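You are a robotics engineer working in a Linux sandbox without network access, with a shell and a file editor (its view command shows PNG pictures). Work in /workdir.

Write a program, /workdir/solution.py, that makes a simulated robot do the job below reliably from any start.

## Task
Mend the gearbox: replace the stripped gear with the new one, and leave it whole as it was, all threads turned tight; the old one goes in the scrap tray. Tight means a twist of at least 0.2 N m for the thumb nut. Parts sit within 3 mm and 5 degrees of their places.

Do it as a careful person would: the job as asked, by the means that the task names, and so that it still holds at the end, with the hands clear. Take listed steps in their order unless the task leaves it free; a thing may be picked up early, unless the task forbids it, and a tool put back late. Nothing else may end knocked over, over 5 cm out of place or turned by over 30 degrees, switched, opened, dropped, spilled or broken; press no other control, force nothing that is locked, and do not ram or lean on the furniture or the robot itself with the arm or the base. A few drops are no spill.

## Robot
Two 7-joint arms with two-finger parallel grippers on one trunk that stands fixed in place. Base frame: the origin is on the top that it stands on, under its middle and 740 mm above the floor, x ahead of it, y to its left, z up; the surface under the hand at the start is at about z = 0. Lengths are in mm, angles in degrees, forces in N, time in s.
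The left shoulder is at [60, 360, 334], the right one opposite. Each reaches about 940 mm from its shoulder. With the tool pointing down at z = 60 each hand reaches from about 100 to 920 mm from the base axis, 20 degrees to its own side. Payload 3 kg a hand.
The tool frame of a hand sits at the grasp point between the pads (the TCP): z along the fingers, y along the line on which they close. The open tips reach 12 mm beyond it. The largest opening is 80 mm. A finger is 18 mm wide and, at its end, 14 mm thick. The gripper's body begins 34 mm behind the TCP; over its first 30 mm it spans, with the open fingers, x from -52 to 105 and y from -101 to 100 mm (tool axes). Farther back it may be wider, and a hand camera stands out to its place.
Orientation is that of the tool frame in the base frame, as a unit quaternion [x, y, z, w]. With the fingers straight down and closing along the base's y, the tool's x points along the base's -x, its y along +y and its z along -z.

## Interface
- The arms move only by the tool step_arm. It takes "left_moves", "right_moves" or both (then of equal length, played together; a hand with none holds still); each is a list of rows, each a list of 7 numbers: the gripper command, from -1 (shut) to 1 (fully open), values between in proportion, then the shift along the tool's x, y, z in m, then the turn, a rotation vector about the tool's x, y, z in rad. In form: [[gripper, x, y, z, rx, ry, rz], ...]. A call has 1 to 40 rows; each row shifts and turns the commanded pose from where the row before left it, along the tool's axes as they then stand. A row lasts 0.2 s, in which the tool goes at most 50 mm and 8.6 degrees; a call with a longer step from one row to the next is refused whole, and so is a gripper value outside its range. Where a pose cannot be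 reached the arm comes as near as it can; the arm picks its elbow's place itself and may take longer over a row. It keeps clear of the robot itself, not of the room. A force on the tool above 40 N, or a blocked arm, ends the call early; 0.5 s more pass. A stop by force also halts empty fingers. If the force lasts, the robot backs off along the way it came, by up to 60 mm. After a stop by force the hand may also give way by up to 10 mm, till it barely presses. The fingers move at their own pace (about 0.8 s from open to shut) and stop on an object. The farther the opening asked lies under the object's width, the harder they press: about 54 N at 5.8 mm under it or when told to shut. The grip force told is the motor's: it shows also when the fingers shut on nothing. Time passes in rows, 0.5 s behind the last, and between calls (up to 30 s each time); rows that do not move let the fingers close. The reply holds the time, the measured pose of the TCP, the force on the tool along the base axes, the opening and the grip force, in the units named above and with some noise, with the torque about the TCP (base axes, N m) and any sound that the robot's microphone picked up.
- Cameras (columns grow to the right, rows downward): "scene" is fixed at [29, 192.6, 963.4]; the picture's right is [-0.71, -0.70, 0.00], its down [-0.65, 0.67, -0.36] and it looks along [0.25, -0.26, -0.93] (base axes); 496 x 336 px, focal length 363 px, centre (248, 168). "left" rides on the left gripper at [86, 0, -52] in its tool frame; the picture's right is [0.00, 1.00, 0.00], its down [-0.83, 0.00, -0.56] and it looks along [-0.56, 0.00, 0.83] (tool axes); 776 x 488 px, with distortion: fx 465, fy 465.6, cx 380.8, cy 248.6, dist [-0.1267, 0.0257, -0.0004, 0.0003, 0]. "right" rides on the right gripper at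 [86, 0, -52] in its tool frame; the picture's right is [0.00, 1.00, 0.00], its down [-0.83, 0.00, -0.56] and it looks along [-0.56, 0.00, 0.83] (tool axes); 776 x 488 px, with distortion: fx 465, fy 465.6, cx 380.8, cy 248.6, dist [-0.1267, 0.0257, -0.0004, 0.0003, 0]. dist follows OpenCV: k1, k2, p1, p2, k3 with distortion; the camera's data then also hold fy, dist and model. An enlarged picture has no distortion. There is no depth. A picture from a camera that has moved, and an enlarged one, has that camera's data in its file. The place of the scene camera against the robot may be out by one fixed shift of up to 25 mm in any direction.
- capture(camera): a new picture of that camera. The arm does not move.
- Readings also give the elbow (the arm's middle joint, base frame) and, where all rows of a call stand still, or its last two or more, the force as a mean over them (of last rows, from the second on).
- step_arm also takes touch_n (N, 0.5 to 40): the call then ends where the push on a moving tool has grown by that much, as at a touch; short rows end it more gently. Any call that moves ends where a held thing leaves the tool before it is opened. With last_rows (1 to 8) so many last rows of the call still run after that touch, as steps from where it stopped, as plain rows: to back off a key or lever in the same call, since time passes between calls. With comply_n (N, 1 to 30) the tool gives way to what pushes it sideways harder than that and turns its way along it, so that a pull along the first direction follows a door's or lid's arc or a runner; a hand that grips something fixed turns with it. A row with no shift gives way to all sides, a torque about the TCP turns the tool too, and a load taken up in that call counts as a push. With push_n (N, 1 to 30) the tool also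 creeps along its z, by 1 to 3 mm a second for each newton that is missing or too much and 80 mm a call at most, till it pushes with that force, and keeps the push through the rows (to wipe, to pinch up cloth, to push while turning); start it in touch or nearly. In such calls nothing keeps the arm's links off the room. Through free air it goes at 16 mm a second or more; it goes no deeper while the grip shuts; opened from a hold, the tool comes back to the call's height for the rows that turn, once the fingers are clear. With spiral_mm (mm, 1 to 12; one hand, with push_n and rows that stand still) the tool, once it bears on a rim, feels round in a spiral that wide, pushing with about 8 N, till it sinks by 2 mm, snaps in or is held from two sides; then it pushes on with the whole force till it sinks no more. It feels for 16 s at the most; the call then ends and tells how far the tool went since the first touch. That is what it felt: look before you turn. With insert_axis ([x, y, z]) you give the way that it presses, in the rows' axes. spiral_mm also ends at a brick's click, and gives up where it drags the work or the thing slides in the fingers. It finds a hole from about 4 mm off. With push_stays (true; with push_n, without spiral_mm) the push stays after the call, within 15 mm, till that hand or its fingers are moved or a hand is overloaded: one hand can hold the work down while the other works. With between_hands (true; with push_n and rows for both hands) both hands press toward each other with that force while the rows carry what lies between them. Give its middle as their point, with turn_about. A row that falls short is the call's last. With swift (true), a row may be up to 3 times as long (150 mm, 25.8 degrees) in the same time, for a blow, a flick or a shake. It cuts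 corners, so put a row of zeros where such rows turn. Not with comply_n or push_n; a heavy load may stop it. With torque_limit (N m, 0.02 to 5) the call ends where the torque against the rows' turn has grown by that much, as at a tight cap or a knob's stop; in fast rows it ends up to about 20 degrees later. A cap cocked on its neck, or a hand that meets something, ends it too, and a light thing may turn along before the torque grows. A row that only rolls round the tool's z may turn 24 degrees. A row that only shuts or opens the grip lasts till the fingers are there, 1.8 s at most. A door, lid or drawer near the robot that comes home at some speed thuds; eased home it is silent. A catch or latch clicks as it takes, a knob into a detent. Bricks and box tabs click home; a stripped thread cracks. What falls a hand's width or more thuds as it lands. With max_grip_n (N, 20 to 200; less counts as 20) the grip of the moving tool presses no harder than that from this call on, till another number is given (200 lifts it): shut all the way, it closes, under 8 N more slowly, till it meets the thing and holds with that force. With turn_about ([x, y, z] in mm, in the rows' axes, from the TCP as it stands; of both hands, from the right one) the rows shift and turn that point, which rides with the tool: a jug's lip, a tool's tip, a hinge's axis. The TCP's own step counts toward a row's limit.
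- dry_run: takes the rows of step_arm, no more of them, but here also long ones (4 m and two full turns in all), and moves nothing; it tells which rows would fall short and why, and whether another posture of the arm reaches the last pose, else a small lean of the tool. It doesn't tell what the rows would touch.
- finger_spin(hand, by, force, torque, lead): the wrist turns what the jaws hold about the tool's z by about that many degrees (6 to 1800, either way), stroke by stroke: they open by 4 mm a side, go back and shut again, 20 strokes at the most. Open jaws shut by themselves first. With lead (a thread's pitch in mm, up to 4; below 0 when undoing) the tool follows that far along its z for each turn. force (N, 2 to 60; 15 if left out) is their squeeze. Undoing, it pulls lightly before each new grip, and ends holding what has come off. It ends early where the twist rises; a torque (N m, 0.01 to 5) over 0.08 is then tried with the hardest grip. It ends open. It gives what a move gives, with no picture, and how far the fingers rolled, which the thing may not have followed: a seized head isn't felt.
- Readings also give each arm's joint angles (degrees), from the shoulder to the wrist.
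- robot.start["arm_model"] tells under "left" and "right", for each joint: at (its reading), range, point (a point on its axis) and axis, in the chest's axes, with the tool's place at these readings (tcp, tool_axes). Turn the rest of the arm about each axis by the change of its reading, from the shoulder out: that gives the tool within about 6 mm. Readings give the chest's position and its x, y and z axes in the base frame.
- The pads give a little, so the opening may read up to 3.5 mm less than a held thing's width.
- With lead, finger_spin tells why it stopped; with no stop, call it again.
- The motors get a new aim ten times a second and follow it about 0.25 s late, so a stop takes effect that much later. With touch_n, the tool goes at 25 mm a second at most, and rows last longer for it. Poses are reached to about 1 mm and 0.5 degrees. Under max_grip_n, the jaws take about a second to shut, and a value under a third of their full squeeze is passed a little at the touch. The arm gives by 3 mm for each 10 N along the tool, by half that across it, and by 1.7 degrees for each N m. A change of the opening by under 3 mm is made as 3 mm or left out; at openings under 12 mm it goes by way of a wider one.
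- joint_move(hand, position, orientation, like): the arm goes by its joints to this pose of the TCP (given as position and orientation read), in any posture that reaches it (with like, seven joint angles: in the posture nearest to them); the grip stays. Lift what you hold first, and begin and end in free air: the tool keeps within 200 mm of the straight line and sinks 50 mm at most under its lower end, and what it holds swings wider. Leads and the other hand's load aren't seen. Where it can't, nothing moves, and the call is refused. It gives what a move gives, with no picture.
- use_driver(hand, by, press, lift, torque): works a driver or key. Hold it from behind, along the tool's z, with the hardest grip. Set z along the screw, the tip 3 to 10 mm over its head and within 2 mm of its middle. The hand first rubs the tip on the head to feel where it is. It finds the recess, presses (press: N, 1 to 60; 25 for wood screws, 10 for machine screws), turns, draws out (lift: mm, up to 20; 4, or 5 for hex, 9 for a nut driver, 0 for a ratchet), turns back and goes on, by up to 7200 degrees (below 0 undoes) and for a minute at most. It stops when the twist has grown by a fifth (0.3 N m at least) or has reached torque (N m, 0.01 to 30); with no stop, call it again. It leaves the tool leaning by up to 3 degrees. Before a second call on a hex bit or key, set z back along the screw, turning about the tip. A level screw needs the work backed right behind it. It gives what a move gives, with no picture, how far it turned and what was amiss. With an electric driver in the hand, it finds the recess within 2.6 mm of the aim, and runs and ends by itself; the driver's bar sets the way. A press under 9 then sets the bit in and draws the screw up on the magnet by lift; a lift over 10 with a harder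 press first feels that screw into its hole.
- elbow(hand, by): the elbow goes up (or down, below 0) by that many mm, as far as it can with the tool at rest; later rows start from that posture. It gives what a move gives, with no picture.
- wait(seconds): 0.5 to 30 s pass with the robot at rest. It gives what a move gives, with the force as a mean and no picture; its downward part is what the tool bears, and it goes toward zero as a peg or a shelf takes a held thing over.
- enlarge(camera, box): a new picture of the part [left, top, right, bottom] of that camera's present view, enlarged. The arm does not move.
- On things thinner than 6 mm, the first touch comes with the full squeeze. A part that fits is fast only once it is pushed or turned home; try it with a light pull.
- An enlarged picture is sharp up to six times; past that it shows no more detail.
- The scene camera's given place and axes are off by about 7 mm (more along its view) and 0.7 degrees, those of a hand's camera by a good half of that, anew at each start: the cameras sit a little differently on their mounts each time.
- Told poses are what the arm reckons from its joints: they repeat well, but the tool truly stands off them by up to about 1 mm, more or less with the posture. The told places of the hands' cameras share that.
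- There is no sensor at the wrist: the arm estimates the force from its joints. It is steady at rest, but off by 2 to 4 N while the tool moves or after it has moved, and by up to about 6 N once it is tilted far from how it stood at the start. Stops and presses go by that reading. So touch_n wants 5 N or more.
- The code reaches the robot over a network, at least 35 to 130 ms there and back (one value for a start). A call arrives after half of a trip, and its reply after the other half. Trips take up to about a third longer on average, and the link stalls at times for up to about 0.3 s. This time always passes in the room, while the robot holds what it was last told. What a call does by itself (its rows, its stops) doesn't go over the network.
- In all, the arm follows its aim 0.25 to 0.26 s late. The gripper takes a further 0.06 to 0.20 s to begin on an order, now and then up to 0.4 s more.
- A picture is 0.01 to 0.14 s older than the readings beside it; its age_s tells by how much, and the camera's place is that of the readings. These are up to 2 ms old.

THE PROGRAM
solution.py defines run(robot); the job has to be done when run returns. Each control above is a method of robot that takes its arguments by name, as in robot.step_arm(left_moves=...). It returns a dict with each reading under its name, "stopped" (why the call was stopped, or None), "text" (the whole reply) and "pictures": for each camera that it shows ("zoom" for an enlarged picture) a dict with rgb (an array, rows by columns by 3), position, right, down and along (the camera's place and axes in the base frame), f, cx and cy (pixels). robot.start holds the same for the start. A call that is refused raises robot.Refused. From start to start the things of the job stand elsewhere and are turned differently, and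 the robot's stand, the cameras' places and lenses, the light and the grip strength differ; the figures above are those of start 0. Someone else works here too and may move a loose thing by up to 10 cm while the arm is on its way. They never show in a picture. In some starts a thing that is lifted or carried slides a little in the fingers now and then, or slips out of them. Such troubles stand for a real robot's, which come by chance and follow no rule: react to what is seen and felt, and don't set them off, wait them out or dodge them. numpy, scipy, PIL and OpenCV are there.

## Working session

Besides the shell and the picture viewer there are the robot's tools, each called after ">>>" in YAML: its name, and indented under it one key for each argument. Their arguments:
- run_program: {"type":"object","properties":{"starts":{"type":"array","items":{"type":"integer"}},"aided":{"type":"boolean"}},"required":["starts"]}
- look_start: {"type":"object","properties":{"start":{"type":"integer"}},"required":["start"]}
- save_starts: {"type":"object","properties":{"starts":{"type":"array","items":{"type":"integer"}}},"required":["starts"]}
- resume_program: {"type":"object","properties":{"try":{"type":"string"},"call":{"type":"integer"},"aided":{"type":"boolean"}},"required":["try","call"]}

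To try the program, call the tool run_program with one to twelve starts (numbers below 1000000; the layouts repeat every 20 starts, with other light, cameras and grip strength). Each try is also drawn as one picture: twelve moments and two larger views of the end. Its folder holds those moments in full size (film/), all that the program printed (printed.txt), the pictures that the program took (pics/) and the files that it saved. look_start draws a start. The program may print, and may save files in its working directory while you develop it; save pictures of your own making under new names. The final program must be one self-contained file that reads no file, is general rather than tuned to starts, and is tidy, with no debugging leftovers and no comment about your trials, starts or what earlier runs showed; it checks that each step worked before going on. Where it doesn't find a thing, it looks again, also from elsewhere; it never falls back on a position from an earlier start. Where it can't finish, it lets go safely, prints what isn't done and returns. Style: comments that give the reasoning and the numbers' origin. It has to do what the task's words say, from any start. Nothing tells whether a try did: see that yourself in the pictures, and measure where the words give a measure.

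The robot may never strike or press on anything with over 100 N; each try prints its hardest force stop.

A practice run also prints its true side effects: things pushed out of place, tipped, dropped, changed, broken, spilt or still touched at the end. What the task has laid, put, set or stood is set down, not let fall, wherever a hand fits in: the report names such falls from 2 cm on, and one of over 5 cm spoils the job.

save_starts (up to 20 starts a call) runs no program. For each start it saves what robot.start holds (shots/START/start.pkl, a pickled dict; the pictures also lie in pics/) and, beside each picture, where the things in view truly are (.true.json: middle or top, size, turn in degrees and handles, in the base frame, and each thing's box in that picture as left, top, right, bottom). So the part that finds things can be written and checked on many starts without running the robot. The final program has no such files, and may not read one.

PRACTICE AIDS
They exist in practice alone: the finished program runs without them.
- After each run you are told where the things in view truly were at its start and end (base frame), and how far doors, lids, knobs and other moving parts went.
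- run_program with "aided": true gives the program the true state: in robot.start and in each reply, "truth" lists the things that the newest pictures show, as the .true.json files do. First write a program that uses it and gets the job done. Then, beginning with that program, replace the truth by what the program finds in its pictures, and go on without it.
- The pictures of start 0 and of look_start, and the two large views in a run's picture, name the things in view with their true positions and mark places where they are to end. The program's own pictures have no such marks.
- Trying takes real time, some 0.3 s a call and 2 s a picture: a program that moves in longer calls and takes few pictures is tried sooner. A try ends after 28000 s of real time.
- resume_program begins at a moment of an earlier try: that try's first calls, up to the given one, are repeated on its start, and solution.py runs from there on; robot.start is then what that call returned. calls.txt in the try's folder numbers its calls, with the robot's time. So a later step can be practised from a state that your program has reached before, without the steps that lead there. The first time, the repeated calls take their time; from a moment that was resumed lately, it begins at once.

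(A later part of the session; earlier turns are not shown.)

```bash
cd /workdir/runs/004_start0; head -14 printed.txt; python3 -c "
import cv2,numpy as np
n=['g40','g0','pre','at','grip','spin1']
ims=[cv2.resize(cv2.imread(f'x_{k}.png'),(776,488)) for k in n]
cv2.imwrite('/workdir/dev/v.png',np.vstack([np.hstack(ims[i*2:i*2+2]) for i in range(3)]))"
```

```text
arr t=3.4 p=[278.9, -84.2, 150.0] yaw=-7.1 z=[-0.006  0.006] F=[-0.8, -0.2, 1.0] T=[0.19, 0.13, 0.16] w=80.1 g=0.2 j7=50.5 []
zero t=4.4 p=[278.8, -84.3, 150.1] yaw=-7.0 z=[-0.004  0.008] F=[-1.1, -0.2, 0.9] T=[0.19, 0.11, 0.13] w=80.1 g=0.1 j7=50.3 []
zero t=5.4 p=[278.8, -84.4, 150.1] yaw=-7.0 z=[-0.004  0.008] F=[-1.2, -0.3, 0.8] T=[0.19, 0.09, 0.13] w=80.1 g=0.1 j7=50.3 []
zero t=6.5 p=[278.8, -84.4, 150.1] yaw=-7.0 z=[-0.004  0.008] F=[-1.2, -0.2, 0.9] T=[0.18, 0.09, 0.13] w=80.1 g=0.1 j7=50.3 []
x-.3 t=7.3 p=[278.8, -84.4, 150.1] yaw=-7.0 z=[-0.004  0.008] F=[-1.2, -0.3, 0.9] T=[0.19, 0.1, 0.13] w=80.1 g=0.1 j7=50.3 []
x-.3 t=8.1 p=[277.9, -83.6, 150.1] yaw=-7.0 z=[-0.004  0.008] F=[-0.6, 0.0, 0.2] T=[0.15, 0.14, 0.14] w=80.1 g=0.0 j7=50.5 []
x-.3 t=8.9 p=[278.0, -83.7, 150.1] yaw=-7.0 z=[-0.004  0.008] F=[-0.6, 0.0, 0.2] T=[0.15, 0.13, 0.14] w=80.1 g=0.1 j7=50.5 []
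x-.3 t=9.7 p=[278.0, -83.7, 150.1] yaw=-7.0 z=[-0.004  0.008] F=[-0.6, 0.0, 0.1] T=[0.16, 0.13, 0.15] w=80.1 g=0.1 j7=50.5 []
y+.3 t=10.5 p=[278.0, -83.7, 150.1] yaw=-7.0 z=[-0.004  0.008] F=[-0.6, -0.1, 0.1] T=[0.18, 0.13, 0.13] w=80.1 g=0.1 j7=50.5 []
y+.3 t=11.3 p=[278.0, -83.7, 150.1] yaw=-7.0 z=[-0.004  0.008] F=[-0.6, 0.1, 0.2] T=[0.15, 0.13, 0.14] w=80.1 g=0.0 j7=50.5 []
y+.3 t=12.1 p=[277.1, -83.0, 150.1] yaw=-7.0 z=[-0.004  0.008] F=[-0.5, -0.2, 0.2] T=[0.17, 0.15, 0.06] w=80.1 g=0.2 j7=50.6 []
y+.3 t=12.9 p=[277.2, -83.1, 150.1] yaw=-7.0 z=[-0.004  0.008] F=[-0.5, -0.1, 0.3] T=[0.16, 0.15, 0.07] w=80.1 g=0.1 j7=50.6 []
wait t=14.6 p=[277.2, -83.1, 150.1] yaw=-7.0 z=[-0.004  0.008] F=[-0.4, -0.2, 0.2] T=[0.18, 0.17, 0.08] w=80.1 g=0.1 j7=50.6 []
shut t=17.8 p=[278.2, -82.1, 149.7] yaw=-7.0 z=[-0.004  0.008] F=[-0.6, -0.5, 0.2] T=[0.16, 0.08, 0.1] w=0.0 g=41.1 j7=50.7 []
```

View /workdir/dev/v.png

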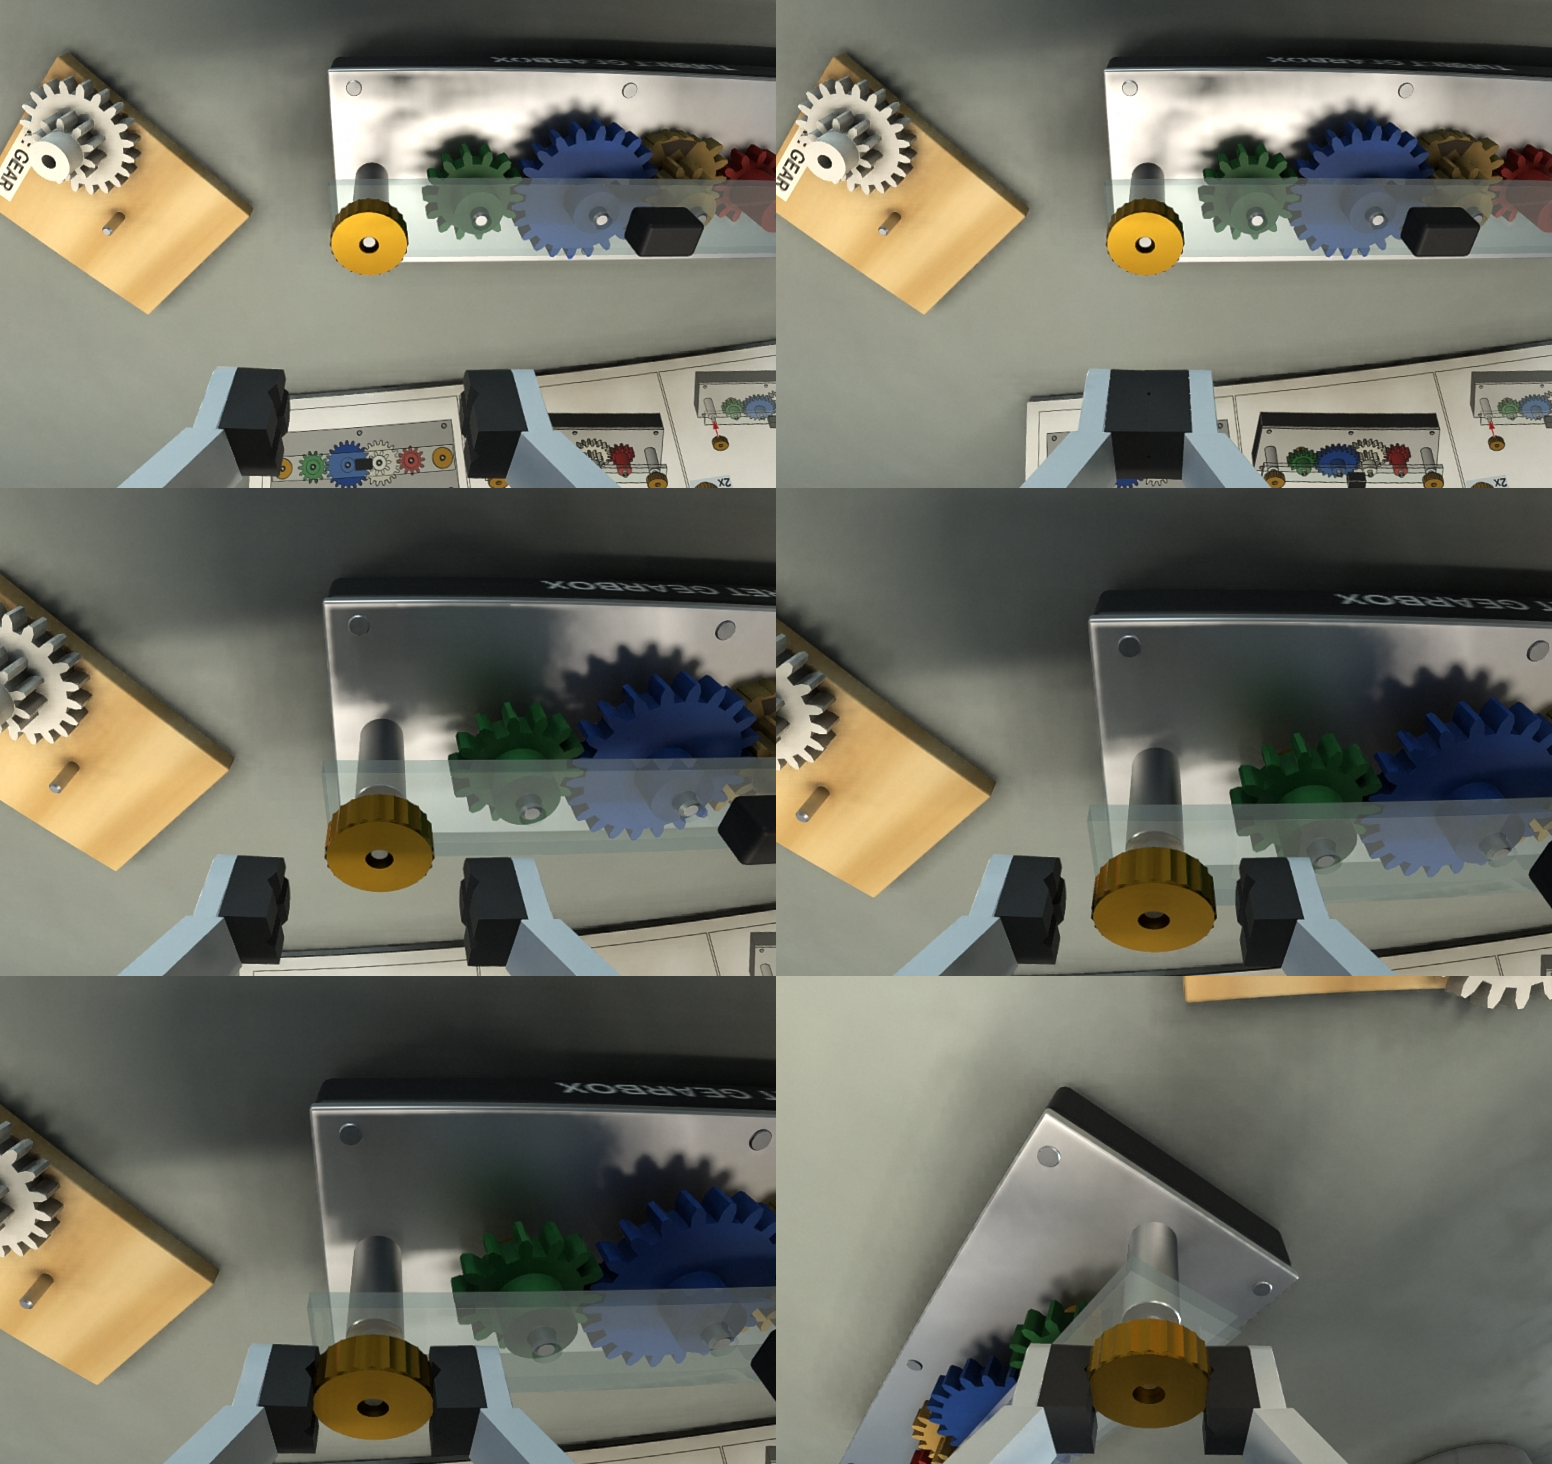

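View /workdir/runs/004_start0/film.png

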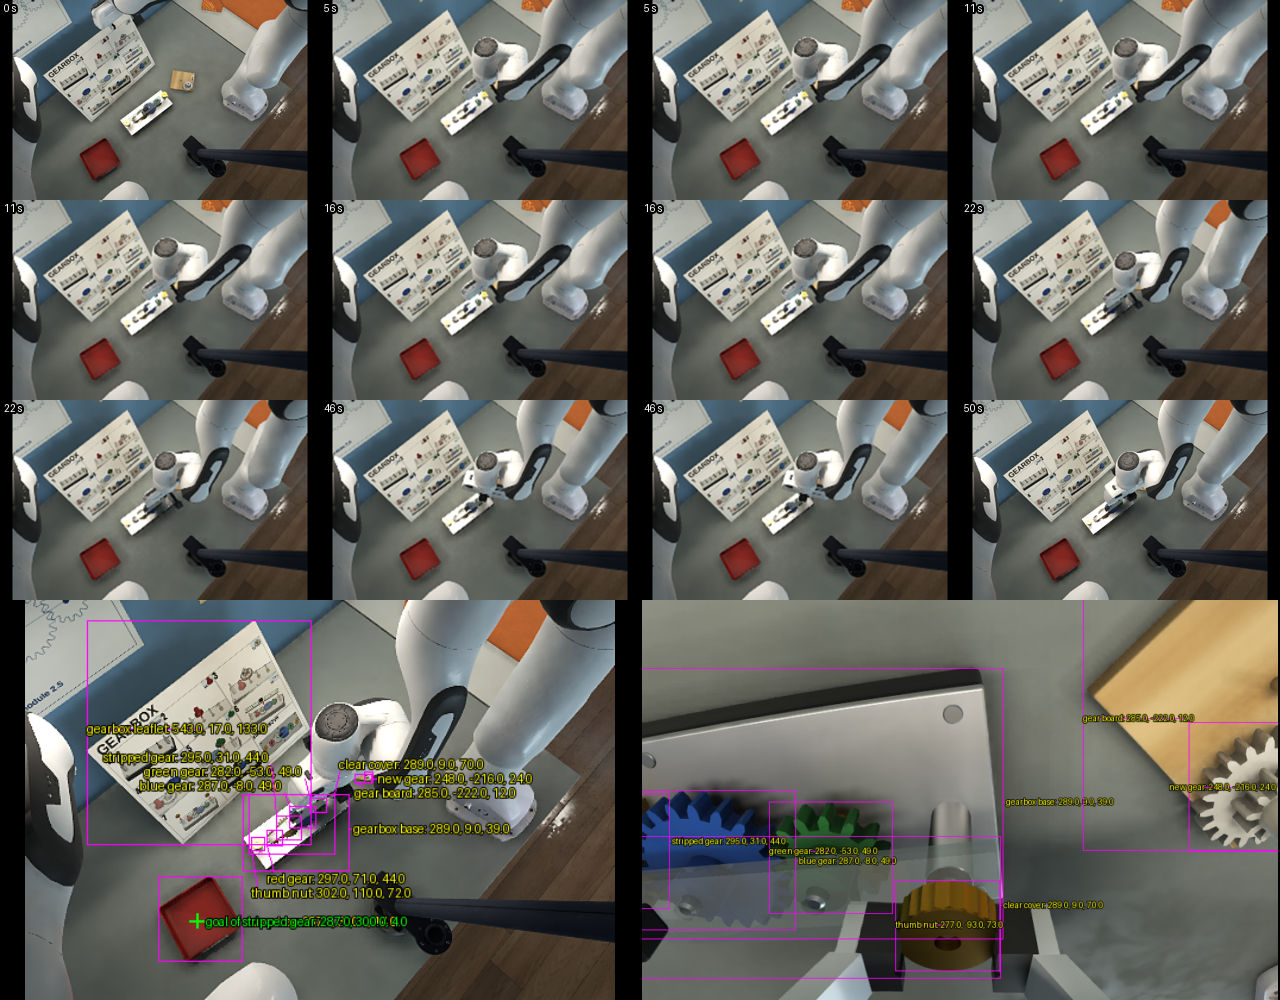

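```bash
cd /workdir/runs/004_start0; python3 -c "
import pickle
for k in ['g0','pre','at','grip','spin1','spin2']:
    d=pickle.load(open(f'x_{k}.pkl','rb'))['read']; print(k,d['right_joint angles'],d['right_elbow'],d['right_position'])
"; cat calls.txt | tail -12; cd /workdir; python3 - <<'E'
import pickle,numpy as np
for s in (0,1,6,10):
    d=pickle.load(open(f'shots/{s}/start.pkl','rb'))
    for h in ('left','right'):
        m=d['arm_model'][h]; P=np.array(m['point'])
        print(s,h,m['at'],np.round(np.linalg.norm(np.diff(P,axis=0),axis=1),1),P[0],round(np.linalg.norm(P[-1]-m['tcp']),1), m['range'][6])
E
```

```text
g0 [31.9, -12.8, 22.4, 164.5, 11.4, 27.6, 50.7] [46.9, -330.8, 658.8] [278.2, -82.1, 149.7]
pre [27.5, -0.4, 24.2, 164.7, 0.6, 16.0, 58.1] [109.0, -296.1, 650.9] [278.3, -85.9, 95.7]
at [27.1, 4.0, 22.2, 164.4, -7.7, 11.9, 63.7] [132.9, -287.8, 644.0] [279.0, -86.3, 78.6]
grip [27.1, 4.1, 22.4, 164.0, -7.4, 12.5, 63.5] [134.0, -287.1, 644.2] [279.4, -85.1, 78.6]
spin1 [6.8, 4.1, 41.4, 164.7, -13.8, 12.7, -58.6] [137.1, -296.1, 644.9] [274.8, -87.6, 79.9]
spin2 [0.0, 3.9, 47.9, 165.6, -14.8, 12.2, -103.2] [136.9, -299.1, 646.0] [271.6, -91.0, 80.0]
21 19.2 s step_arm
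22 20.4 s step_arm
23 20.5 s capture
24 21.7 s step_arm
25 22.5 s step_arm
26 22.6 s capture
27 24.5 s step_arm
28 24.6 s capture
29 45.6 s finger_spin
30 45.7 s capture
31 50.0 s finger_spin
32 50.1 s capture
0 left [1.5, -20.98, 0.32, 138.04, 0.14, 62.94, 1.8] [  0.  316.   82.5 392.7   0.  138.6] [ 60. 360.   0.] 100.0 [-209.0, 119.0]
0 right [24.13, -5.03, 4.59, 122.47, 0.43, 62.62, 28.31] [  0.  316.   82.5 392.7   0.  138.5] [  60. -360.    0.] 100.0 [-209.0, 119.0]
1 left [-16.45, -27.68, -1.22, 142.87, -0.61, 64.93, -17.21] [  0.  316.1  82.5 392.8   0.  138.5] [ 60. 360.   0.] 100.0 [-209.0, 119.0]
1 right [30.48, 9.7, 4.58, 103.88, -0.79, 66.47, 35.25] [  0.  316.   82.5 392.8   0.  138.5] [  60. -360.    0.] 100.0 [-209.0, 119.0]
6 left [36.5, 20.34, 4.57, 94.67, -1.74, 65.1, 41.56] [  0.  316.   82.5 392.7   0.  138.6] [ 60. 360.   0.] 100.0 [-209.0, 119.0]
6 right [-18.62, -30.38, 3.21, 160.25, 2.13, 50.06, -17.21] [  0.  316.1  82.5 392.7   0.  138.5] [  60. -360.    0.] 100.0 [-209.0, 119.0]
10 left [-7.02, -12.82, 0.51, 137.01, 0.13, 55.77, -6.59] [  0.  316.1  82.5 392.8   0.  138.6] [ 60. 360.   0.] 100.0 [-209.0, 119.0]
10 right [18.39, 3.03, 4.86, 111.69, -0.28, 65.25, 23.34] [  0.  316.   82.5 392.7   0.  138.5] [  60. -360.    0.] 100.0 [-209.0, 119.0]
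```

```bash
cd /workdir; cat > dev/lib0.py <<'E'
import numpy as np, cv2, pickle, time
from scipy.spatial.transform import Rotation as Rot
np.set_printoptions(suppress=True,precision=2,linewidth=200)
def down(yaw, pitch=0.0, roll=0.0):
    return Rot.from_euler('z',yaw,degrees=True).as_matrix() @ np.diag([-1.,1,-1]) @ Rot.from_euler('yx',[pitch,roll],degrees=True).as_matrix()
class Bot:
    def __init__(s, robot):
        s.r=robot; s.last=robot.start; s.g={h:float(np.clip(robot.start[h+'_width']/40-1,-1,1)) for h in('left','right')}; s.n=0; s.log=[]
        s.cmd={h:s.pose(h) for h in('left','right')}
    def pose(s,h):
        return np.array(s.last[h+'_position'],float), Rot.from_quat(s.last[h+'_orientation']).as_matrix()
    def call(s,name,**k):
        r=getattr(s.r,name)(**k)
        if 'left_position' in r or 'right_position' in r: s.last=r
        if 'hand' in k and name!='elbow': s.cmd[k['hand']]=s.pose(k['hand'])
        return r
    def rows(s,h,rows,**k):
        rows=[[float(x) for x in r] for r in rows]
        for i in range(0,len(rows),40):
            r=s.call('step_arm',**{h+'_moves':rows[i:i+40]},**k)
            p,R=s.cmd[h]
            for q in rows[i:i+40]:
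                p=p+R@np.array(q[1:4])*1000; R=R@Rot.from_rotvec(q[4:]).as_matrix()
            s.cmd[h]=(p,R)
            if r['stopped'] or 'push_n' in k or 'comply_n' in k or 'out of reach' in r['text']: s.cmd[h]=s.pose(h)
            if r['stopped']: break
        return r
    def move(s,h,p=None,R=None,step=40.,ang=8.,hold=0,d=None,**k):
        p0,R0=s.cmd[h]; p=p0 if p is None else np.array(p,float)
        if d is not None: p=p+np.array(d,float)
        if R is None: R=R0
        rv=Rot.from_matrix(R0.T@R).as_rotvec()
        n=max(1,int(np.ceil(np.linalg.norm(p-p0)/step)),int(np.ceil(np.degrees(np.linalg.norm(rv))/ang)))
        rows=[]
        for i in range(n):
            Ri=R0@Rot.from_rotvec(rv*i/n).as_matrix()
            rows.append([s.g[h],*(Ri.T@(p-p0)/n/1000),*(rv/n)])
        rows+=[[s.g[h],0,0,0,0,0,0]]*hold
        return s.rows(h,rows,**k)
    def roll(s,h,deg,per=20.,dz=0.,**k):
        n=int(np.ceil(abs(deg)/per))
        return s.rows(h,[[s.g[h],0,0,dz/n/1000,0,0,np.radians(deg/n)]]*n,**k)
    def grip(s,h,w,n=1,**k):
        s.g[h]=float(np.clip(w/40-1,-1,1))
        return s.call('step_arm',**{h+'_moves':[[s.g[h],0,0,0,0,0,0]]*n},**k)
    def shot(s,h,tag,box=None):
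        r=s.call('capture',camera=h) if box is None else s.call('enlarge',camera=h,box=box)
        pic=list(r['pictures'].values())[0]
        cv2.imwrite(f'x_{tag}.png',pic['rgb'][:,:,::-1])
        pickle.dump({'pic':pic,'hand':h,'truth':r.get('truth'),'read':{k:v for k,v in s.last.items() if k not in('pictures',)}},open(f'x_{tag}.pkl','wb'))
        return r
    def brief(s,h,tag=''):
        r=s.last; p,R=s.pose(h)
        yaw=np.degrees(np.arctan2(-R[0,1],R[1,1]))
        extra=[l for l in r['text'].split('\n') if not any(l.startswith(x) for x in('time_s','left_','right_','chest','left joints','right joints'))]
        print(f"{tag} t={r['time_s']} p={p} e={p-s.cmd[h][0]} yaw={yaw:.1f} z={np.degrees(R[:2,2])} F={r[h+'_ft_force']} T={r[h+'_wrist_torque'][2]} w={r[h+'_width']} g={r[h+'_grasp_force']} j={np.round(r[h+'_joint angles']).astype(int)}",*extra)
def truth(r,name):
    return [(t['centre'],t['yaw'],t['tilt']) for t in r['truth'] if t['name']==name]
E
cat dev/lib0.py > solution.py; cat >> solution.py <<'E'
def run(robot):
    b=Bot(robot); h='left'
    b.move('right',[450,-400,345],down(0))
    b.move(h,[330,-85,345],down(-30))
    r=b.move(h,[279,-85,150],down(-30)); b.brief(h,'arr')
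    for d in ([2,0,0],[.5,0,0],[.5,0,0],[-.5,0,0],[-.5,0,0],[-.5,0,0],[-.5,0,0],[-1,0,0],[0,.5,0],[0,.5,0],[0,.5,0],[0,-.5,0],[0,-.5,0],[0,-.5,0],[0,0,10],[0,0,-10],[0,0,-10]):
        b.move(h,d=d); b.brief(h,str(d))
    b.call('wait',seconds=3); b.brief(h,'wait')
    for i in range(3):
        b.roll(h,60); b.brief(h,'roll')
    for i in range(5):
        b.roll(h,-60); b.brief(h,'roll')
    b.roll(h,120)
    b.grip(h,40)
    r=b.move(h,[279,-85,95],down(-30),step=20); b.brief(h,'pre')
    r=b.move(h,[279,-85,80],down(-30),step=8); b.brief(h,'at')
    r=b.grip(h,0,max_grip_n=25); b.brief(h,'grip')
    for i in range(3):
        r=b.call('finger_spin',hand=h,by=-360,force=30,torque=0.6,lead=-1.0); b.brief(h,'spin')
        r=b.shot(h,f'spin{i}'); print(truth(r,'thumb nut'),truth(r,'gearbox base'))
E
```

```text
(no output)
```

>>> run_program:
  starts: [0]
  aided: true

```text
start 0: the program ran to its end; ended at 146 s after 40 calls; force stops 0; side effects: none; picture: runs/005_start0/film.png
truly, at the start (base frame, mm): gearbox base middle [291.0, 16.0, 39.0], turned -97.0 degrees; red gear middle [298.0, 79.0, 44.0], turned -97.0 degrees; new gear middle [248.0, -216.0, 24.0], turned 51.0 degrees; blue gear middle [289.0, -1.0, 49.0], turned -97.0 degrees; green gear middle [284.0, -45.0, 49.0], turned -97.0 degrees; clear cover middle [291.0, 16.0, 70.0], turned -97.0 degrees; thumb nut middle [303.0, 118.0, 72.0], turned -97.0 degrees; thumb nut middle [279.0, -85.0, 72.0], turned -97.0 degrees; stripped gear middle [297.0, 39.0, 44.0], turned -97.0 degrees; scrap top [287.0, 300.0, 4.0], turned -101.0 degrees; gearbox leaflet middle [543.0, 17.0, 133.0], turned -89.0 degrees; scrap tray middle [287.0, 300.0, 14.0], turned -101.0 degrees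; gear board middle [285.0, -222.0, 12.0], turned -55.0 degrees
truly, at the end (base frame, mm): gearbox base middle [291.0, 16.0, 39.0], turned -97.0 degrees; new gear middle [248.0, -216.0, 24.0], turned 51.0 degrees; blue gear middle [289.0, -1.0, 49.0], turned -97.0 degrees; green gear middle [284.0, -45.0, 49.0], turned -97.0 degrees; clear cover middle [291.0, 16.0, 70.0], turned -97.0 degrees; thumb nut middle [279.0, -85.0, 75.0], turned -101.0 degrees; stripped gear middle [297.0, 39.0, 44.0], turned -97.0 degrees; gear board middle [285.0, -222.0, 12.0], turned -55.0 degrees; gearbox leaflet middle [543.0, 17.0, 133.0], turned -89.0 degrees
3]
roll t=25.9 p=[278.5 -84.9 139.8] e=[-0.5  0.1 -0.2] yaw=-90.3 z=[0.24 0.08] F=[-0.4, 1.1, 0.2] T=0.15 w=80.1 g=0.0 j=[ 21  14  42 138 -17  33 -14]
roll t=27.1 p=[278.8 -84.8 140. ] e=[-0.2  0.2  0. ] yaw=-150.2 z=[0.05 0.25] F=[-0.8, 0.7, 0.1] T=0.02 w=80.1 g=0.0 j=[ 11  17  51 137 -23  34 -70]
roll t=28.4 p=[278.5 -84.4 139.5] e=[-0.5  0.6 -0.5] yaw=149.5 z=[ 0.22 -0.06] F=[0.6, 0.5, -0.4] T=0.16 w=80.1 g=0.1 j=[  -1   23   62  137  -35   37 -122]
roll t=29.6 p=[279.  -84.6 139.6] e=[ 0.   0.4 -0.4] yaw=-149.8 z=[-0.22 -0.06] F=[-0.8, 0.4, 0.5] T=0.12 w=80.1 g=0.1 j=[ 10  17  52 137 -24  34 -69]
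roll t=30.8 p=[278.5 -84.1 139.9] e=[-0.5  0.9 -0.1] yaw=-89.8 z=[-0.24  0.08] F=[-0.6, 0.8, 1.1] T=0.07 w=80.1 g=0.1 j=[ 21  14  42 138 -16  33 -14]
roll t=32.0 p=[278.6 -84.2 139.7] e=[-0.4  0.8 -0.3] yaw=-29.7 z=[0.03 0.11] F=[-0.2, 0.8, 0.8] T=0.17 w=80.1 g=0.1 j=[ 30  12  32 138 -12  32  43]
roll t=33.2 p=[278.9 -83.7 138.9] e=[-0.1  1.3 -1.1] yaw=30.4 z=[-0.06  0.22] F=[-0.5, 0.7, 0.6] T=0.27 w=80.1 g=0.2 j=[ 39  11  24 138  -8  32 100]
roll t=35.4 p=[278.6 -84.  139.6] e=[-0.4  1.  -0.4] yaw=89.8 z=[-0.   -0.16] F=[0.1, 0.4, 0.4] T=0.07 w=80.1 g=0.0 j=[139  36 -73 135  51  46 118]
pre t=40.0 p=[278.9 -84.5  94.1] e=[-0.1  0.5 -0.9] yaw=-30.3 z=[-0.08  0.14] F=[-0.9, 0.4, 0.3] T=0.15 w=39.9 g=0.1 j=[113  25 -46 136  36  31   8]
at t=41.0 p=[278.8 -84.9  79.6] e=[-0.2  0.1 -0.4] yaw=-30.3 z=[-0.08  0.14] F=[0.0, 0.5, 1.0] T=0.19 w=39.9 g=0.1 j=[111  27 -43 136  38  30   7]
grip t=42.8 p=[278.6 -84.1  78.8] e=[-0.4  0.9 -1.2] yaw=-30.3 z=[-0.08  0.14] F=[0.0, 0.3, -1.0] T=0.14 w=23.8 g=26.3 j=[111  27 -43 136  38  30   7]
spin t=76.5 p=[279.2 -84.9  79.4] e=[0. 0. 0.] yaw=-29.5 z=[-0.02  0.36] F=[-0.6, 0.6, -0.1] T=0.13 w=37.4 g=0.1 j=[ 87  20 -21 137  17  25  22] fingers rolled: -360.0 strokes: 4
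[([303.0, 118.0, 72.0], -97.0, 0), ([279.0, -85.0, 73.0], -101.0, 0)] [([291.0, 16.0, 39.0], -97.0, 0)]
spin t=111.0 p=[279.4 -84.6  80.5] e=[0. 0. 0.] yaw=-29.1 z=[-0.02  0.36] F=[-1.0, -0.5, -0.5] T=0.19 w=37.4 g=0.0 j=[ 70  19  -6 138   4  24  32] fingers rolled: -360.0 strokes: 4
[([303.0, 118.0, 72.0], -97.0, 0), ([279.0, -85.0, 74.0], -101.0, 0)] [([291.0, 16.0, 39.0], -97.0, 0)]
spin t=145.4 p=[279.3 -84.7  81. ] e=[0. 0. 0.] yaw=-28.6 z=[0.11 0.44] F=[-1.5, 0.6, -0.6] T=0.08 w=37.4 g=0.0 j=[ 68  19  -4 138   3  24  33] fingers rolled: -360.0 strokes: 4
[([303.0, 118.0, 72.0], -97.0, 0), ([279.0, -85.0, 75.0], -101.0, 0)] [([291.0, 16.0, 39.0], -97.0, 0)]
```

```bash
cd /workdir; head -26 $(ls -d runs/* | tail -1)/printed.txt
```

```text
arr t=7.2 p=[277.9 -84.2 149.1] e=[-1.1  0.8 -0.9] yaw=-30.3 z=[0.06 0.22] F=[-0.3, 0.4, -0.1] T=0.17 w=80.1 g=0.0 j=[ 29  11  34 138 -11  34  42]
[2, 0, 0] t=8.0 p=[281.2 -84.2 149.1] e=[ 0.2  0.8 -0.9] yaw=-30.3 z=[0.03 0.11] F=[-1.0, 0.3, 0.2] T=0.13 w=80.1 g=0.1 j=[ 29  11  34 138 -11  34  41]
[0.5, 0, 0] t=8.8 p=[281.  -84.1 149.1] e=[-0.5  0.9 -0.9] yaw=-30.3 z=[0.17 0.19] F=[-1.1, 0.4, 0.2] T=0.14 w=80.1 g=0.0 j=[ 29  11  34 138 -11  34  41]
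[0.5, 0, 0] t=9.6 p=[281.  -84.2 149.1] e=[-1.   0.8 -0.9] yaw=-30.3 z=[0.17 0.19] F=[-1.1, 0.3, 0.2] T=0.13 w=80.1 g=0.0 j=[ 29  11  34 138 -11  34  41]
[-0.5, 0, 0] t=10.4 p=[281.  -84.2 149.1] e=[-0.5  0.8 -0.9] yaw=-30.3 z=[0.17 0.19] F=[-1.0, 0.3, 0.2] T=0.13 w=80.1 g=0.1 j=[ 29  11  34 138 -11  34  41]
[-0.5, 0, 0] t=11.2 p=[281.  -84.1 149.1] e=[ 0.   0.9 -0.9] yaw=-30.3 z=[0.17 0.19] F=[-1.0, 0.3, 0.1] T=0.13 w=80.1 g=0.1 j=[ 29  11  34 138 -11  34  41]
[-0.5, 0, 0] t=12.0 p=[280.1 -85.  149.2] e=[-0.4 -0.  -0.8] yaw=-30.3 z=[0.17 0.19] F=[-0.6, -0.1, 0.3] T=0.04 w=80.1 g=0.0 j=[ 29  11  34 138 -11  34  41]
[-0.5, 0, 0] t=12.8 p=[279.4 -84.3 149.1] e=[-0.6  0.7 -0.9] yaw=-30.3 z=[0.17 0.19] F=[-0.8, -0.1, 0.0] T=0.11 w=80.1 g=0.0 j=[ 29  11  34 138 -11  34  41]
[-1, 0, 0] t=13.7 p=[278.6 -85.  149. ] e=[-0.4 -0.  -1. ] yaw=-30.2 z=[0.17 0.19] F=[-0.1, 0.2, -0.4] T=0.12 w=80.1 g=0.2 j=[ 29  11  34 138 -11  34  42]
[0, 0.5, 0] t=14.5 p=[278.8 -83.7 149.9] e=[-0.2  0.8 -0.1] yaw=-30.3 z=[0.03 0.11] F=[0.1, -0.3, 0.2] T=0.04 w=80.1 g=0.1 j=[ 29  10  34 138 -11  34  41]
[0, 0.5, 0] t=15.3 p=[278.7 -83.7 149.8] e=[-0.3  0.3 -0.2] yaw=-30.3 z=[0.17 0.19] F=[0.1, -0.3, -0.2] T=0.03 w=80.1 g=0.1 j=[ 29  10  34 138 -11  34  41]
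[0, 0.5, 0] t=16.1 p=[277.9 -82.9 149.8] e=[-1.1  0.6 -0.2] yaw=-30.3 z=[0.17 0.19] F=[0.4, -0.2, 0.1] T=0.07 w=80.1 g=0.0 j=[ 29  10  34 138 -11  34  41]
[0, -0.5, 0] t=16.9 p=[278.6 -83.6 149.8] e=[-0.4  0.4 -0.2] yaw=-30.2 z=[0.06 0.22] F=[-0.1, 0.3, 0.1] T=0.1 w=80.1 g=0.0 j=[ 29  10  34 138 -11  34  41]
[0, -0.5, 0] t=17.7 p=[278.6 -83.6 149.9] e=[-0.4  0.9 -0.1] yaw=-30.2 z=[0.03 0.11] F=[-0.1, 0.3, 0.2] T=0.1 w=80.1 g=0.0 j=[ 29  10  34 138 -11  34  41]
[0, -0.5, 0] t=18.5 p=[278.6 -83.6 149.9] e=[-0.4  1.4 -0.1] yaw=-30.2 z=[0.03 0.11] F=[0.0, 0.3, 0.2] T=0.1 w=80.1 g=0.0 j=[ 29  10  34 138 -11  34  41]
[0, 0, 10] t=19.5 p=[278.1 -84.3 159.2] e=[-0.9  0.7 -0.8] yaw=-30.2 z=[0.03 0.11] F=[-0.5, 0.0, -1.2] T=0.03 w=80.1 g=0.1 j=[ 28   9  35 138  -9  35  40]
[0, 0, -10] t=20.3 p=[277.7 -84.5 149.1] e=[-1.3  0.5 -0.9] yaw=-30.3 z=[-0.05  0.25] F=[-0.4, 0.9, 0.8] T=0.24 w=80.1 g=0.0 j=[ 29  11  34 138 -11  34  42]
[0, 0, -10] t=21.1 p=[278.5 -84.  139.5] e=[-0.5  1.  -0.5] yaw=-30.3 z=[0.06 0.22] F=[-0.1, 0.5, 0.4] T=0.08 w=80.1 g=0.0 j=[ 30  12  33 138 -13  32  43]
wait t=24.7 p=[278.3 -84.  139.6] e=[-0.7  1.  -0.4] yaw=-30.3 z=[0.06 0.22] F=[0.0, 0.5, 0.5] T=0.08 w=80.1 g=0.0 j=[ 30  12  33 138 -13  32  43]
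roll t=25.9 p=[278.5 -84.9 139.8] e=[-0.5  0.1 -0.2] yaw=-90.3 z=[0.24 0.08] F=[-0.4, 1.1, 0.2] T=0.15 w=80.1 g=0.0 j=[ 21  14  42 138 -17  33 -14]
roll t=27.1 p=[278.8 -84.8 140. ] e=[-0.2  0.2  0. ] yaw=-150.2 z=[0.05 0.25] F=[-0.8, 0.7, 0.1] T=0.02 w=80.1 g=0.0 j=[ 11  17  51 137 -23  34 -70]
roll t=28.4 p=[278.5 -84.4 139.5] e=[-0.5  0.6 -0.5] yaw=149.5 z=[ 0.22 -0.06] F=[0.6, 0.5, -0.4] T=0.16 w=80.1 g=0.1 j=[  -1   23   62  137  -35   37 -122]
roll t=29.6 p=[279.  -84.6 139.6] e=[ 0.   0.4 -0.4] yaw=-149.8 z=[-0.22 -0.06] F=[-0.8, 0.4, 0.5] T=0.12 w=80.1 g=0.1 j=[ 10  17  52 137 -24  34 -69]
roll t=30.8 p=[278.5 -84.1 139.9] e=[-0.5  0.9 -0.1] yaw=-89.8 z=[-0.24  0.08] F=[-0.6, 0.8, 1.1] T=0.07 w=80.1 g=0.1 j=[ 21  14  42 138 -16  33 -14]
roll t=32.0 p=[278.6 -84.2 139.7] e=[-0.4  0.8 -0.3] yaw=-29.7 z=[0.03 0.11] F=[-0.2, 0.8, 0.8] T=0.17 w=80.1 g=0.1 j=[ 30  12  32 138 -12  32  43]
roll t=33.2 p=[278.9 -83.7 138.9] e=[-0.1  1.3 -1.1] yaw=30.4 z=[-0.06  0.22] F=[-0.5, 0.7, 0.6] T=0.27 w=80.1 g=0.2 j=[ 39  11  24 138  -8  32 100]
```

```bash
cd /workdir; tail -9 runs/005_start0/calls.txt; cat dev/lib0.py > solution.py; cat >> solution.py <<'E'
def run(robot):
    b=Bot(robot); h='left'
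    b.move('right',[450,-400,345],down(0))
    b.move(h,[330,-85,345],down(-30))
    r=b.move(h,[279,-85,150],down(-30)); b.brief(h,'arr')
    b.roll(h,120)
    b.grip(h,36)
    r=b.move(h,[279,-85,95],step=20); b.brief(h,'pre')
    r=b.move(h,[279,-85,80],step=8); b.brief(h,'at')
    t0=time.time()
    for i in range(15):
        r=b.grip(h,20,max_grip_n=25); b.brief(h,'grip')
        r=b.roll(h,-150,per=22,dz=-150/360); b.brief(h,'  turn')
        r=b.grip(h,34)
        r=b.roll(h,150,per=24)
        if i%2==0:
            r=b.shot(h,f's{i}'); print(i,truth(r,'thumb nut'),truth(r,'gearbox base'),time.time()-t0)
E
```

```text
32 40.0 s step_arm
33 41.0 s step_arm
34 42.8 s step_arm
35 76.5 s finger_spin
36 76.6 s capture
37 111.0 s finger_spin
38 111.2 s capture
39 145.4 s finger_spin
40 145.6 s capture
```

>>> run_program:
  starts: [0]
  aided: true

```text
start 0: the program ran to its end; ended at 119 s after 75 calls; force stops 0; side effects: none; picture: runs/006_start0/film.png
truly, at the start (base frame, mm): gearbox base middle [291.0, 16.0, 39.0], turned -97.0 degrees; red gear middle [298.0, 79.0, 44.0], turned -97.0 degrees; new gear middle [248.0, -216.0, 24.0], turned 51.0 degrees; blue gear middle [289.0, -1.0, 49.0], turned -97.0 degrees; green gear middle [284.0, -45.0, 49.0], turned -97.0 degrees; clear cover middle [291.0, 16.0, 70.0], turned -97.0 degrees; thumb nut middle [303.0, 118.0, 72.0], turned -97.0 degrees; thumb nut middle [279.0, -85.0, 72.0], turned -97.0 degrees; stripped gear middle [297.0, 39.0, 44.0], turned -97.0 degrees; scrap top [287.0, 300.0, 4.0], turned -101.0 degrees; gearbox leaflet middle [543.0, 17.0, 133.0], turned -89.0 degrees; scrap tray middle [287.0, 300.0, 14.0], turned -101.0 degrees; gear board middle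 [285.0, -222.0, 12.0], turned -55.0 degrees
truly, at the end (base frame, mm): gearbox base middle [291.0, 17.0, 39.0], turned -97.0 degrees; red gear middle [298.0, 79.0, 44.0], turned -97.0 degrees; new gear middle [248.0, -216.0, 24.0], turned 51.0 degrees; blue gear middle [289.0, 0.0, 49.0], turned -97.0 degrees; green gear middle [283.0, -45.0, 49.0], turned -97.0 degrees; clear cover middle [291.0, 17.0, 70.0], turned -97.0 degrees; thumb nut middle [303.0, 118.0, 72.0], turned -97.0 degrees; thumb nut middle [279.0, -84.0, 78.0], turned -71.0 degrees; stripped gear middle [296.0, 39.0, 44.0], turned -97.0 degrees; gear board middle [285.0, -222.0, 12.0], turned -55.0 degrees; gearbox leaflet middle [543.0, 17.0, 133.0], turned -89.0 degrees; scrap tray middle [287.0, 300.0, 14.0], turned -101.0 degrees

  turn t=74.8 p=[277.8 -84.6  85.4] e=[-1.2   0.4   1.65] yaw=0.1 z=[0.11 0.11] F=[-3.6, 0.7, 0.5] T=0.26 w=23.4 g=25.5 j=[ 51  18  12 138  -9  24  71]
8 [([303.0, 118.0, 72.0], -97.0, 0), ([279.0, -85.0, 76.0], 145.0, 0)] [([291.0, 17.0, 39.0], -97.0, 0)] 39.48272895812988
grip t=79.4 p=[278.6 -84.5  85.9] e=[-0.4   0.5   2.15] yaw=-150.2 z=[0.08 0.14] F=[-1.5, 1.0, 0.1] T=0.09 w=23.8 g=26.8 j=[ 21  24  39 136 -32  29 -64]
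  turn t=81.5 p=[278.6 -84.5  86.2] e=[-0.4   0.5   2.03] yaw=-0.1 z=[ 0.23 -0.11] F=[-1.2, -1.0, 0.0] T=0.15 w=23.4 g=24.1 j=[ 51  18  12 138  -9  24  70]
grip t=85.9 p=[278.5 -84.6  86.4] e=[-0.5   0.4   2.23] yaw=-150.1 z=[ 0.03 -0.11] F=[-1.3, -0.3, -0.5] T=0.07 w=23.8 g=26.8 j=[ 21  24  39 137 -32  28 -64]
  turn t=87.9 p=[278.4 -84.6  86.7] e=[-0.6   0.4   2.12] yaw=0.2 z=[0.11 0.  ] F=[-2.3, -0.4, 0.8] T=0.15 w=23.4 g=23.9 j=[ 51  18  12 138  -9  24  70]
10 [([303.0, 118.0, 72.0], -97.0, 0), ([278.0, -85.0, 76.0], 73.0, 0)] [([291.0, 17.0, 39.0], -97.0, 0)] 46.99242639541626
grip t=92.6 p=[278.3 -84.4  87.3] e=[-0.7   0.6   2.72] yaw=-150.3 z=[0. 0.] F=[-0.4, 0.3, 0.6] T=0.07 w=23.8 g=21.0 j=[ 21  23  39 137 -31  28 -64]
  turn t=94.6 p=[278.5 -84.4  87.7] e=[-0.5  0.6  2.7] yaw=-0.0 z=[-0.11  0.11] F=[-0.8, 0.2, -0.1] T=0.16 w=23.4 g=24.4 j=[ 51  18  12 138  -9  25  70]
grip t=99.5 p=[278.2 -84.4  87.5] e=[-0.8  0.6  2.5] yaw=-150.1 z=[ 0.14 -0.08] F=[-1.1, 0.4, 0.4] T=0.03 w=23.8 g=20.3 j=[ 22  23  38 137 -31  28 -64]
  turn t=101.6 p=[278.3 -84.5  87.8] e=[-0.7   0.5   2.38] yaw=-0.1 z=[ 0.11 -0.  ] F=[0.4, 0.2, 0.6] T=0.14 w=23.4 g=25.8 j=[ 51  18  12 138  -9  25  70]
12 [([303.0, 118.0, 72.0], -97.0, 0), ([278.0, -84.0, 77.0], 1.0, 0)] [([290.0, 17.0, 39.0], -97.0, 0)] 54.552329540252686
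grip t=106.2 p=[278.8 -83.9  88.4] e=[-0.2   1.1   2.98] yaw=-150.1 z=[-0.05 -0.25] F=[-1.1, -0.8, 0.4] T=0.15 w=23.8 g=20.3 j=[ 21  23  39 137 -31  28 -65]
  turn t=108.3 p=[278.  -84.6  88.8] e=[-1.    0.4   2.97] yaw=0.1 z=[-0.    0.11] F=[-4.8, 0.8, -0.2] T=0.23 w=23.4 g=24.3 j=[ 51  18  12 138  -9  25  70]
grip t=113.3 p=[278.6 -84.1  89.3] e=[-0.4   0.9   3.47] yaw=-150.0 z=[ 0.25 -0.05] F=[-0.8, 1.2, -0.4] T=0.15 w=23.8 g=20.9 j=[ 22  23  38 137 -31  28 -64]
  turn t=115.3 p=[278.4 -84.2  89.6] e=[-0.6   0.8   3.35] yaw=0.1 z=[-0.11  0.11] F=[-1.0, 0.0, -0.3] T=0.2 w=23.4 g=24.6 j=[ 50  18  12 138  -8  25  70]
14 [([303.0, 118.0, 72.0], -97.0, 0), ([279.0, -84.0, 78.0], -71.0, 0)] [([291.0, 17.0, 39.0], -97.0, 0)] 62.626211643218994
```

```bash
cd /workdir; head -26 $(ls -d runs/* | tail -1)/printed.txt
```

```text
arr t=7.2 p=[277.9 -84.2 149.1] e=[-1.1  0.8 -0.9] yaw=-30.3 z=[0.06 0.22] F=[-0.3, 0.4, -0.1] T=0.17 w=80.1 g=0.0 j=[ 29  11  34 138 -11  34  42]
pre t=11.8 p=[278.2 -83.8  94.4] e=[-0.8  1.2 -0.6] yaw=-150.1 z=[0.11 0.03] F=[-0.2, 0.6, 1.1] T=0.18 w=35.7 g=0.0 j=[ 19  23  41 137 -31  29 -64]
at t=12.8 p=[278.4 -83.9  79.7] e=[-0.6  1.1 -0.3] yaw=-150.1 z=[0.11 0.03] F=[-1.2, 0.0, -0.1] T=0.17 w=35.7 g=0.1 j=[ 21  25  39 136 -34  28 -62]
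grip t=14.4 p=[278.7 -84.4  80.3] e=[-0.3  0.6  0.3] yaw=-150.1 z=[ 0.14 -0.08] F=[-1.6, 0.8, 2.3] T=0.21 w=24.1 g=26.6 j=[ 21  25  39 136 -34  28 -62]
  turn t=16.4 p=[279.  -84.3  80.5] e=[0.   0.7  0.08] yaw=0.2 z=[ 0.11 -0.11] F=[-0.2, 0.0, 0.0] T=0.12 w=24.1 g=26.2 j=[ 51  19  12 138  -9  24  71]
0 [([303.0, 118.0, 72.0], -97.0, 0), ([279.0, -85.0, 72.0], 53.0, 0)] [([291.0, 17.0, 39.0], -97.0, 0)] 4.431780576705933
grip t=21.0 p=[279.  -84.5  80. ] e=[ 0.    0.5  -0.42] yaw=-150.1 z=[-0.03  0.11] F=[-0.3, 0.2, 0.1] T=0.08 w=24.1 g=20.9 j=[ 21  25  39 136 -34  28 -62]
  turn t=23.8 p=[279.1 -84.5  80.3] e=[ 0.1   0.5  -0.53] yaw=-0.1 z=[-0.11  0.  ] F=[0.3, -0.1, -0.5] T=0.23 w=24.1 g=20.6 j=[ 51  19  12 138  -9  24  70]
grip t=29.0 p=[278.7 -84.3  81.1] e=[-0.3   0.7   0.27] yaw=-150.1 z=[0.11 0.03] F=[1.0, -0.8, 0.2] T=0.13 w=23.4 g=25.6 j=[ 22  25  38 136 -33  28 -63]
  turn t=31.1 p=[278.5 -84.5  81.4] e=[-0.5   0.5   0.15] yaw=-0.0 z=[ 0.   -0.11] F=[-1.5, 1.3, 1.0] T=0.03 w=23.4 g=24.9 j=[ 51  19  11 138  -9  24  70]
2 [([303.0, 118.0, 72.0], -97.0, 0), ([278.0, -85.0, 73.0], -2.0, 0)] [([291.0, 17.0, 39.0], -97.0, 0)] 13.330328464508057
grip t=35.9 p=[278.7 -84.3  81.5] e=[-0.3   0.7   0.25] yaw=-149.9 z=[0. 0.] F=[0.5, 0.4, 0.6] T=0.12 w=23.4 g=21.4 j=[ 22  24  38 136 -33  28 -63]
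  turn t=37.9 p=[278.3 -84.4  81.9] e=[-0.7   0.6   0.23] yaw=-0.0 z=[ 0.11 -0.11] F=[-1.2, 0.6, -0.5] T=0.15 w=23.4 g=26.1 j=[ 51  19  11 138  -9  24  70]
grip t=42.3 p=[278.7 -84.2  82.2] e=[-0.3   0.8   0.53] yaw=-150.0 z=[0. 0.] F=[-0.7, 0.4, -0.3] T=0.07 w=23.8 g=20.9 j=[ 22  24  38 136 -33  28 -63]
  turn t=45.1 p=[278.6 -84.3  82.5] e=[-0.4   0.7   0.42] yaw=-0.0 z=[ 0.   -0.11] F=[-0.5, 0.2, -1.2] T=0.11 w=23.4 g=24.3 j=[ 51  19  11 138  -9  24  70]
4 [([303.0, 118.0, 72.0], -97.0, 0), ([278.0, -85.0, 74.0], -72.0, 0)] [([291.0, 17.0, 39.0], -97.0, 0)] 22.37498688697815
grip t=50.6 p=[278.4 -84.2  82.9] e=[-0.6   0.8   0.82] yaw=-150.2 z=[0. 0.] F=[-1.5, 0.8, 0.3] T=0.04 w=23.8 g=20.7 j=[ 22  24  38 136 -33  28 -63]
  turn t=52.6 p=[278.5 -84.2  83.3] e=[-0.5  0.8  0.8] yaw=-0.1 z=[0. 0.] F=[-1.3, -0.5, 0.5] T=0.19 w=23.4 g=25.2 j=[ 51  19  11 138  -9  24  70]
grip t=57.2 p=[278.3 -84.6  83.5] e=[-0.7  0.4  1. ] yaw=-149.9 z=[-0.11 -0.03] F=[-0.4, 0.5, 0.9] T=0.1 w=23.4 g=26.6 j=[ 20  24  40 136 -33  28 -62]
  turn t=60.0 p=[278.8 -84.4  83.8] e=[-0.2   0.6   0.88] yaw=-0.1 z=[ 0.11 -0.11] F=[-0.1, -0.1, 0.0] T=0.12 w=23.4 g=24.6 j=[ 50  19  12 138 -10  24  71]
6 [([303.0, 118.0, 72.0], -97.0, 0), ([278.0, -85.0, 75.0], -143.0, 0)] [([291.0, 17.0, 39.0], -97.0, 0)] 30.836527585983276
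grip t=65.7 p=[278.3 -84.4  84.5] e=[-0.7   0.6   1.58] yaw=-150.2 z=[0. 0.] F=[-0.8, 0.7, 0.1] T=0.0 w=23.8 g=20.6 j=[ 21  24  39 136 -33  28 -63]
  turn t=67.7 p=[277.9 -84.5  84.7] e=[-1.1   0.5   1.37] yaw=0.1 z=[0.11 0.11] F=[-4.5, 0.6, 0.3] T=0.11 w=23.4 g=24.2 j=[ 50  18  12 138 -10  24  71]
grip t=72.8 p=[278.8 -84.3  85.1] e=[-0.2   0.7   1.77] yaw=-150.2 z=[-0.19 -0.17] F=[-0.2, 0.7, -1.0] T=0.25 w=23.8 g=20.8 j=[ 21  24  39 136 -32  28 -64]
  turn t=74.8 p=[277.8 -84.6  85.4] e=[-1.2   0.4   1.65] yaw=0.1 z=[0.11 0.11] F=[-3.6, 0.7, 0.5] T=0.26 w=23.4 g=25.5 j=[ 51  18  12 138  -9  24  71]
8 [([303.0, 118.0, 72.0], -97.0, 0), ([279.0, -85.0, 76.0], 145.0, 0)] [([291.0, 17.0, 39.0], -97.0, 0)] 39.48272895812988
```

```bash
cd /workdir; cat dev/lib0.py > solution.py; cat >> solution.py <<'E'
def run(robot):
    b=Bot(robot); h='left'
    print(robot.start.keys())
    b.last=b.call('wait',seconds=0.5)
    t0=time.time()
    b.move(h,[279,-84.5,86])
    for i in range(18):
        r=b.grip(h,20,max_grip_n=25)
        r=b.roll(h,-150,per=22,dz=-150/360); b.brief(h,'  turn')
        if i%2==0:
            b.move(h,d=[0,0,2],hold=2); b.brief(h,'     pull')
            r=b.shot(h,f's{i}'); print(i,truth(r,'thumb nut'),truth(r,'gearbox base'),time.time()-t0)
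            b.move(h,d=[0,0,-2])
        r=b.grip(h,34)
        r=b.roll(h,150,per=24)
E
sed -i "s/s.r=robot; s.last=robot.start; s.g={h:float(np.clip(robot.start\[h+'_width'\]/s.r=robot; s.last=robot.start if 'left_position' in robot.start else robot.wait(seconds=0.5); s.g={h:float(np.clip(s.last[h+'_width']/" dev/lib0.py solution.py; grep -n "s.r=robot" solution.py
```

```text
8:        s.r=robot; s.last=robot.start if 'left_position' in robot.start else robot.wait(seconds=0.5); s.g={h:float(np.clip(s.last[h+'_width']/40-1,-1,1)) for h in('left','right')}; s.n=0; s.log=[]
```

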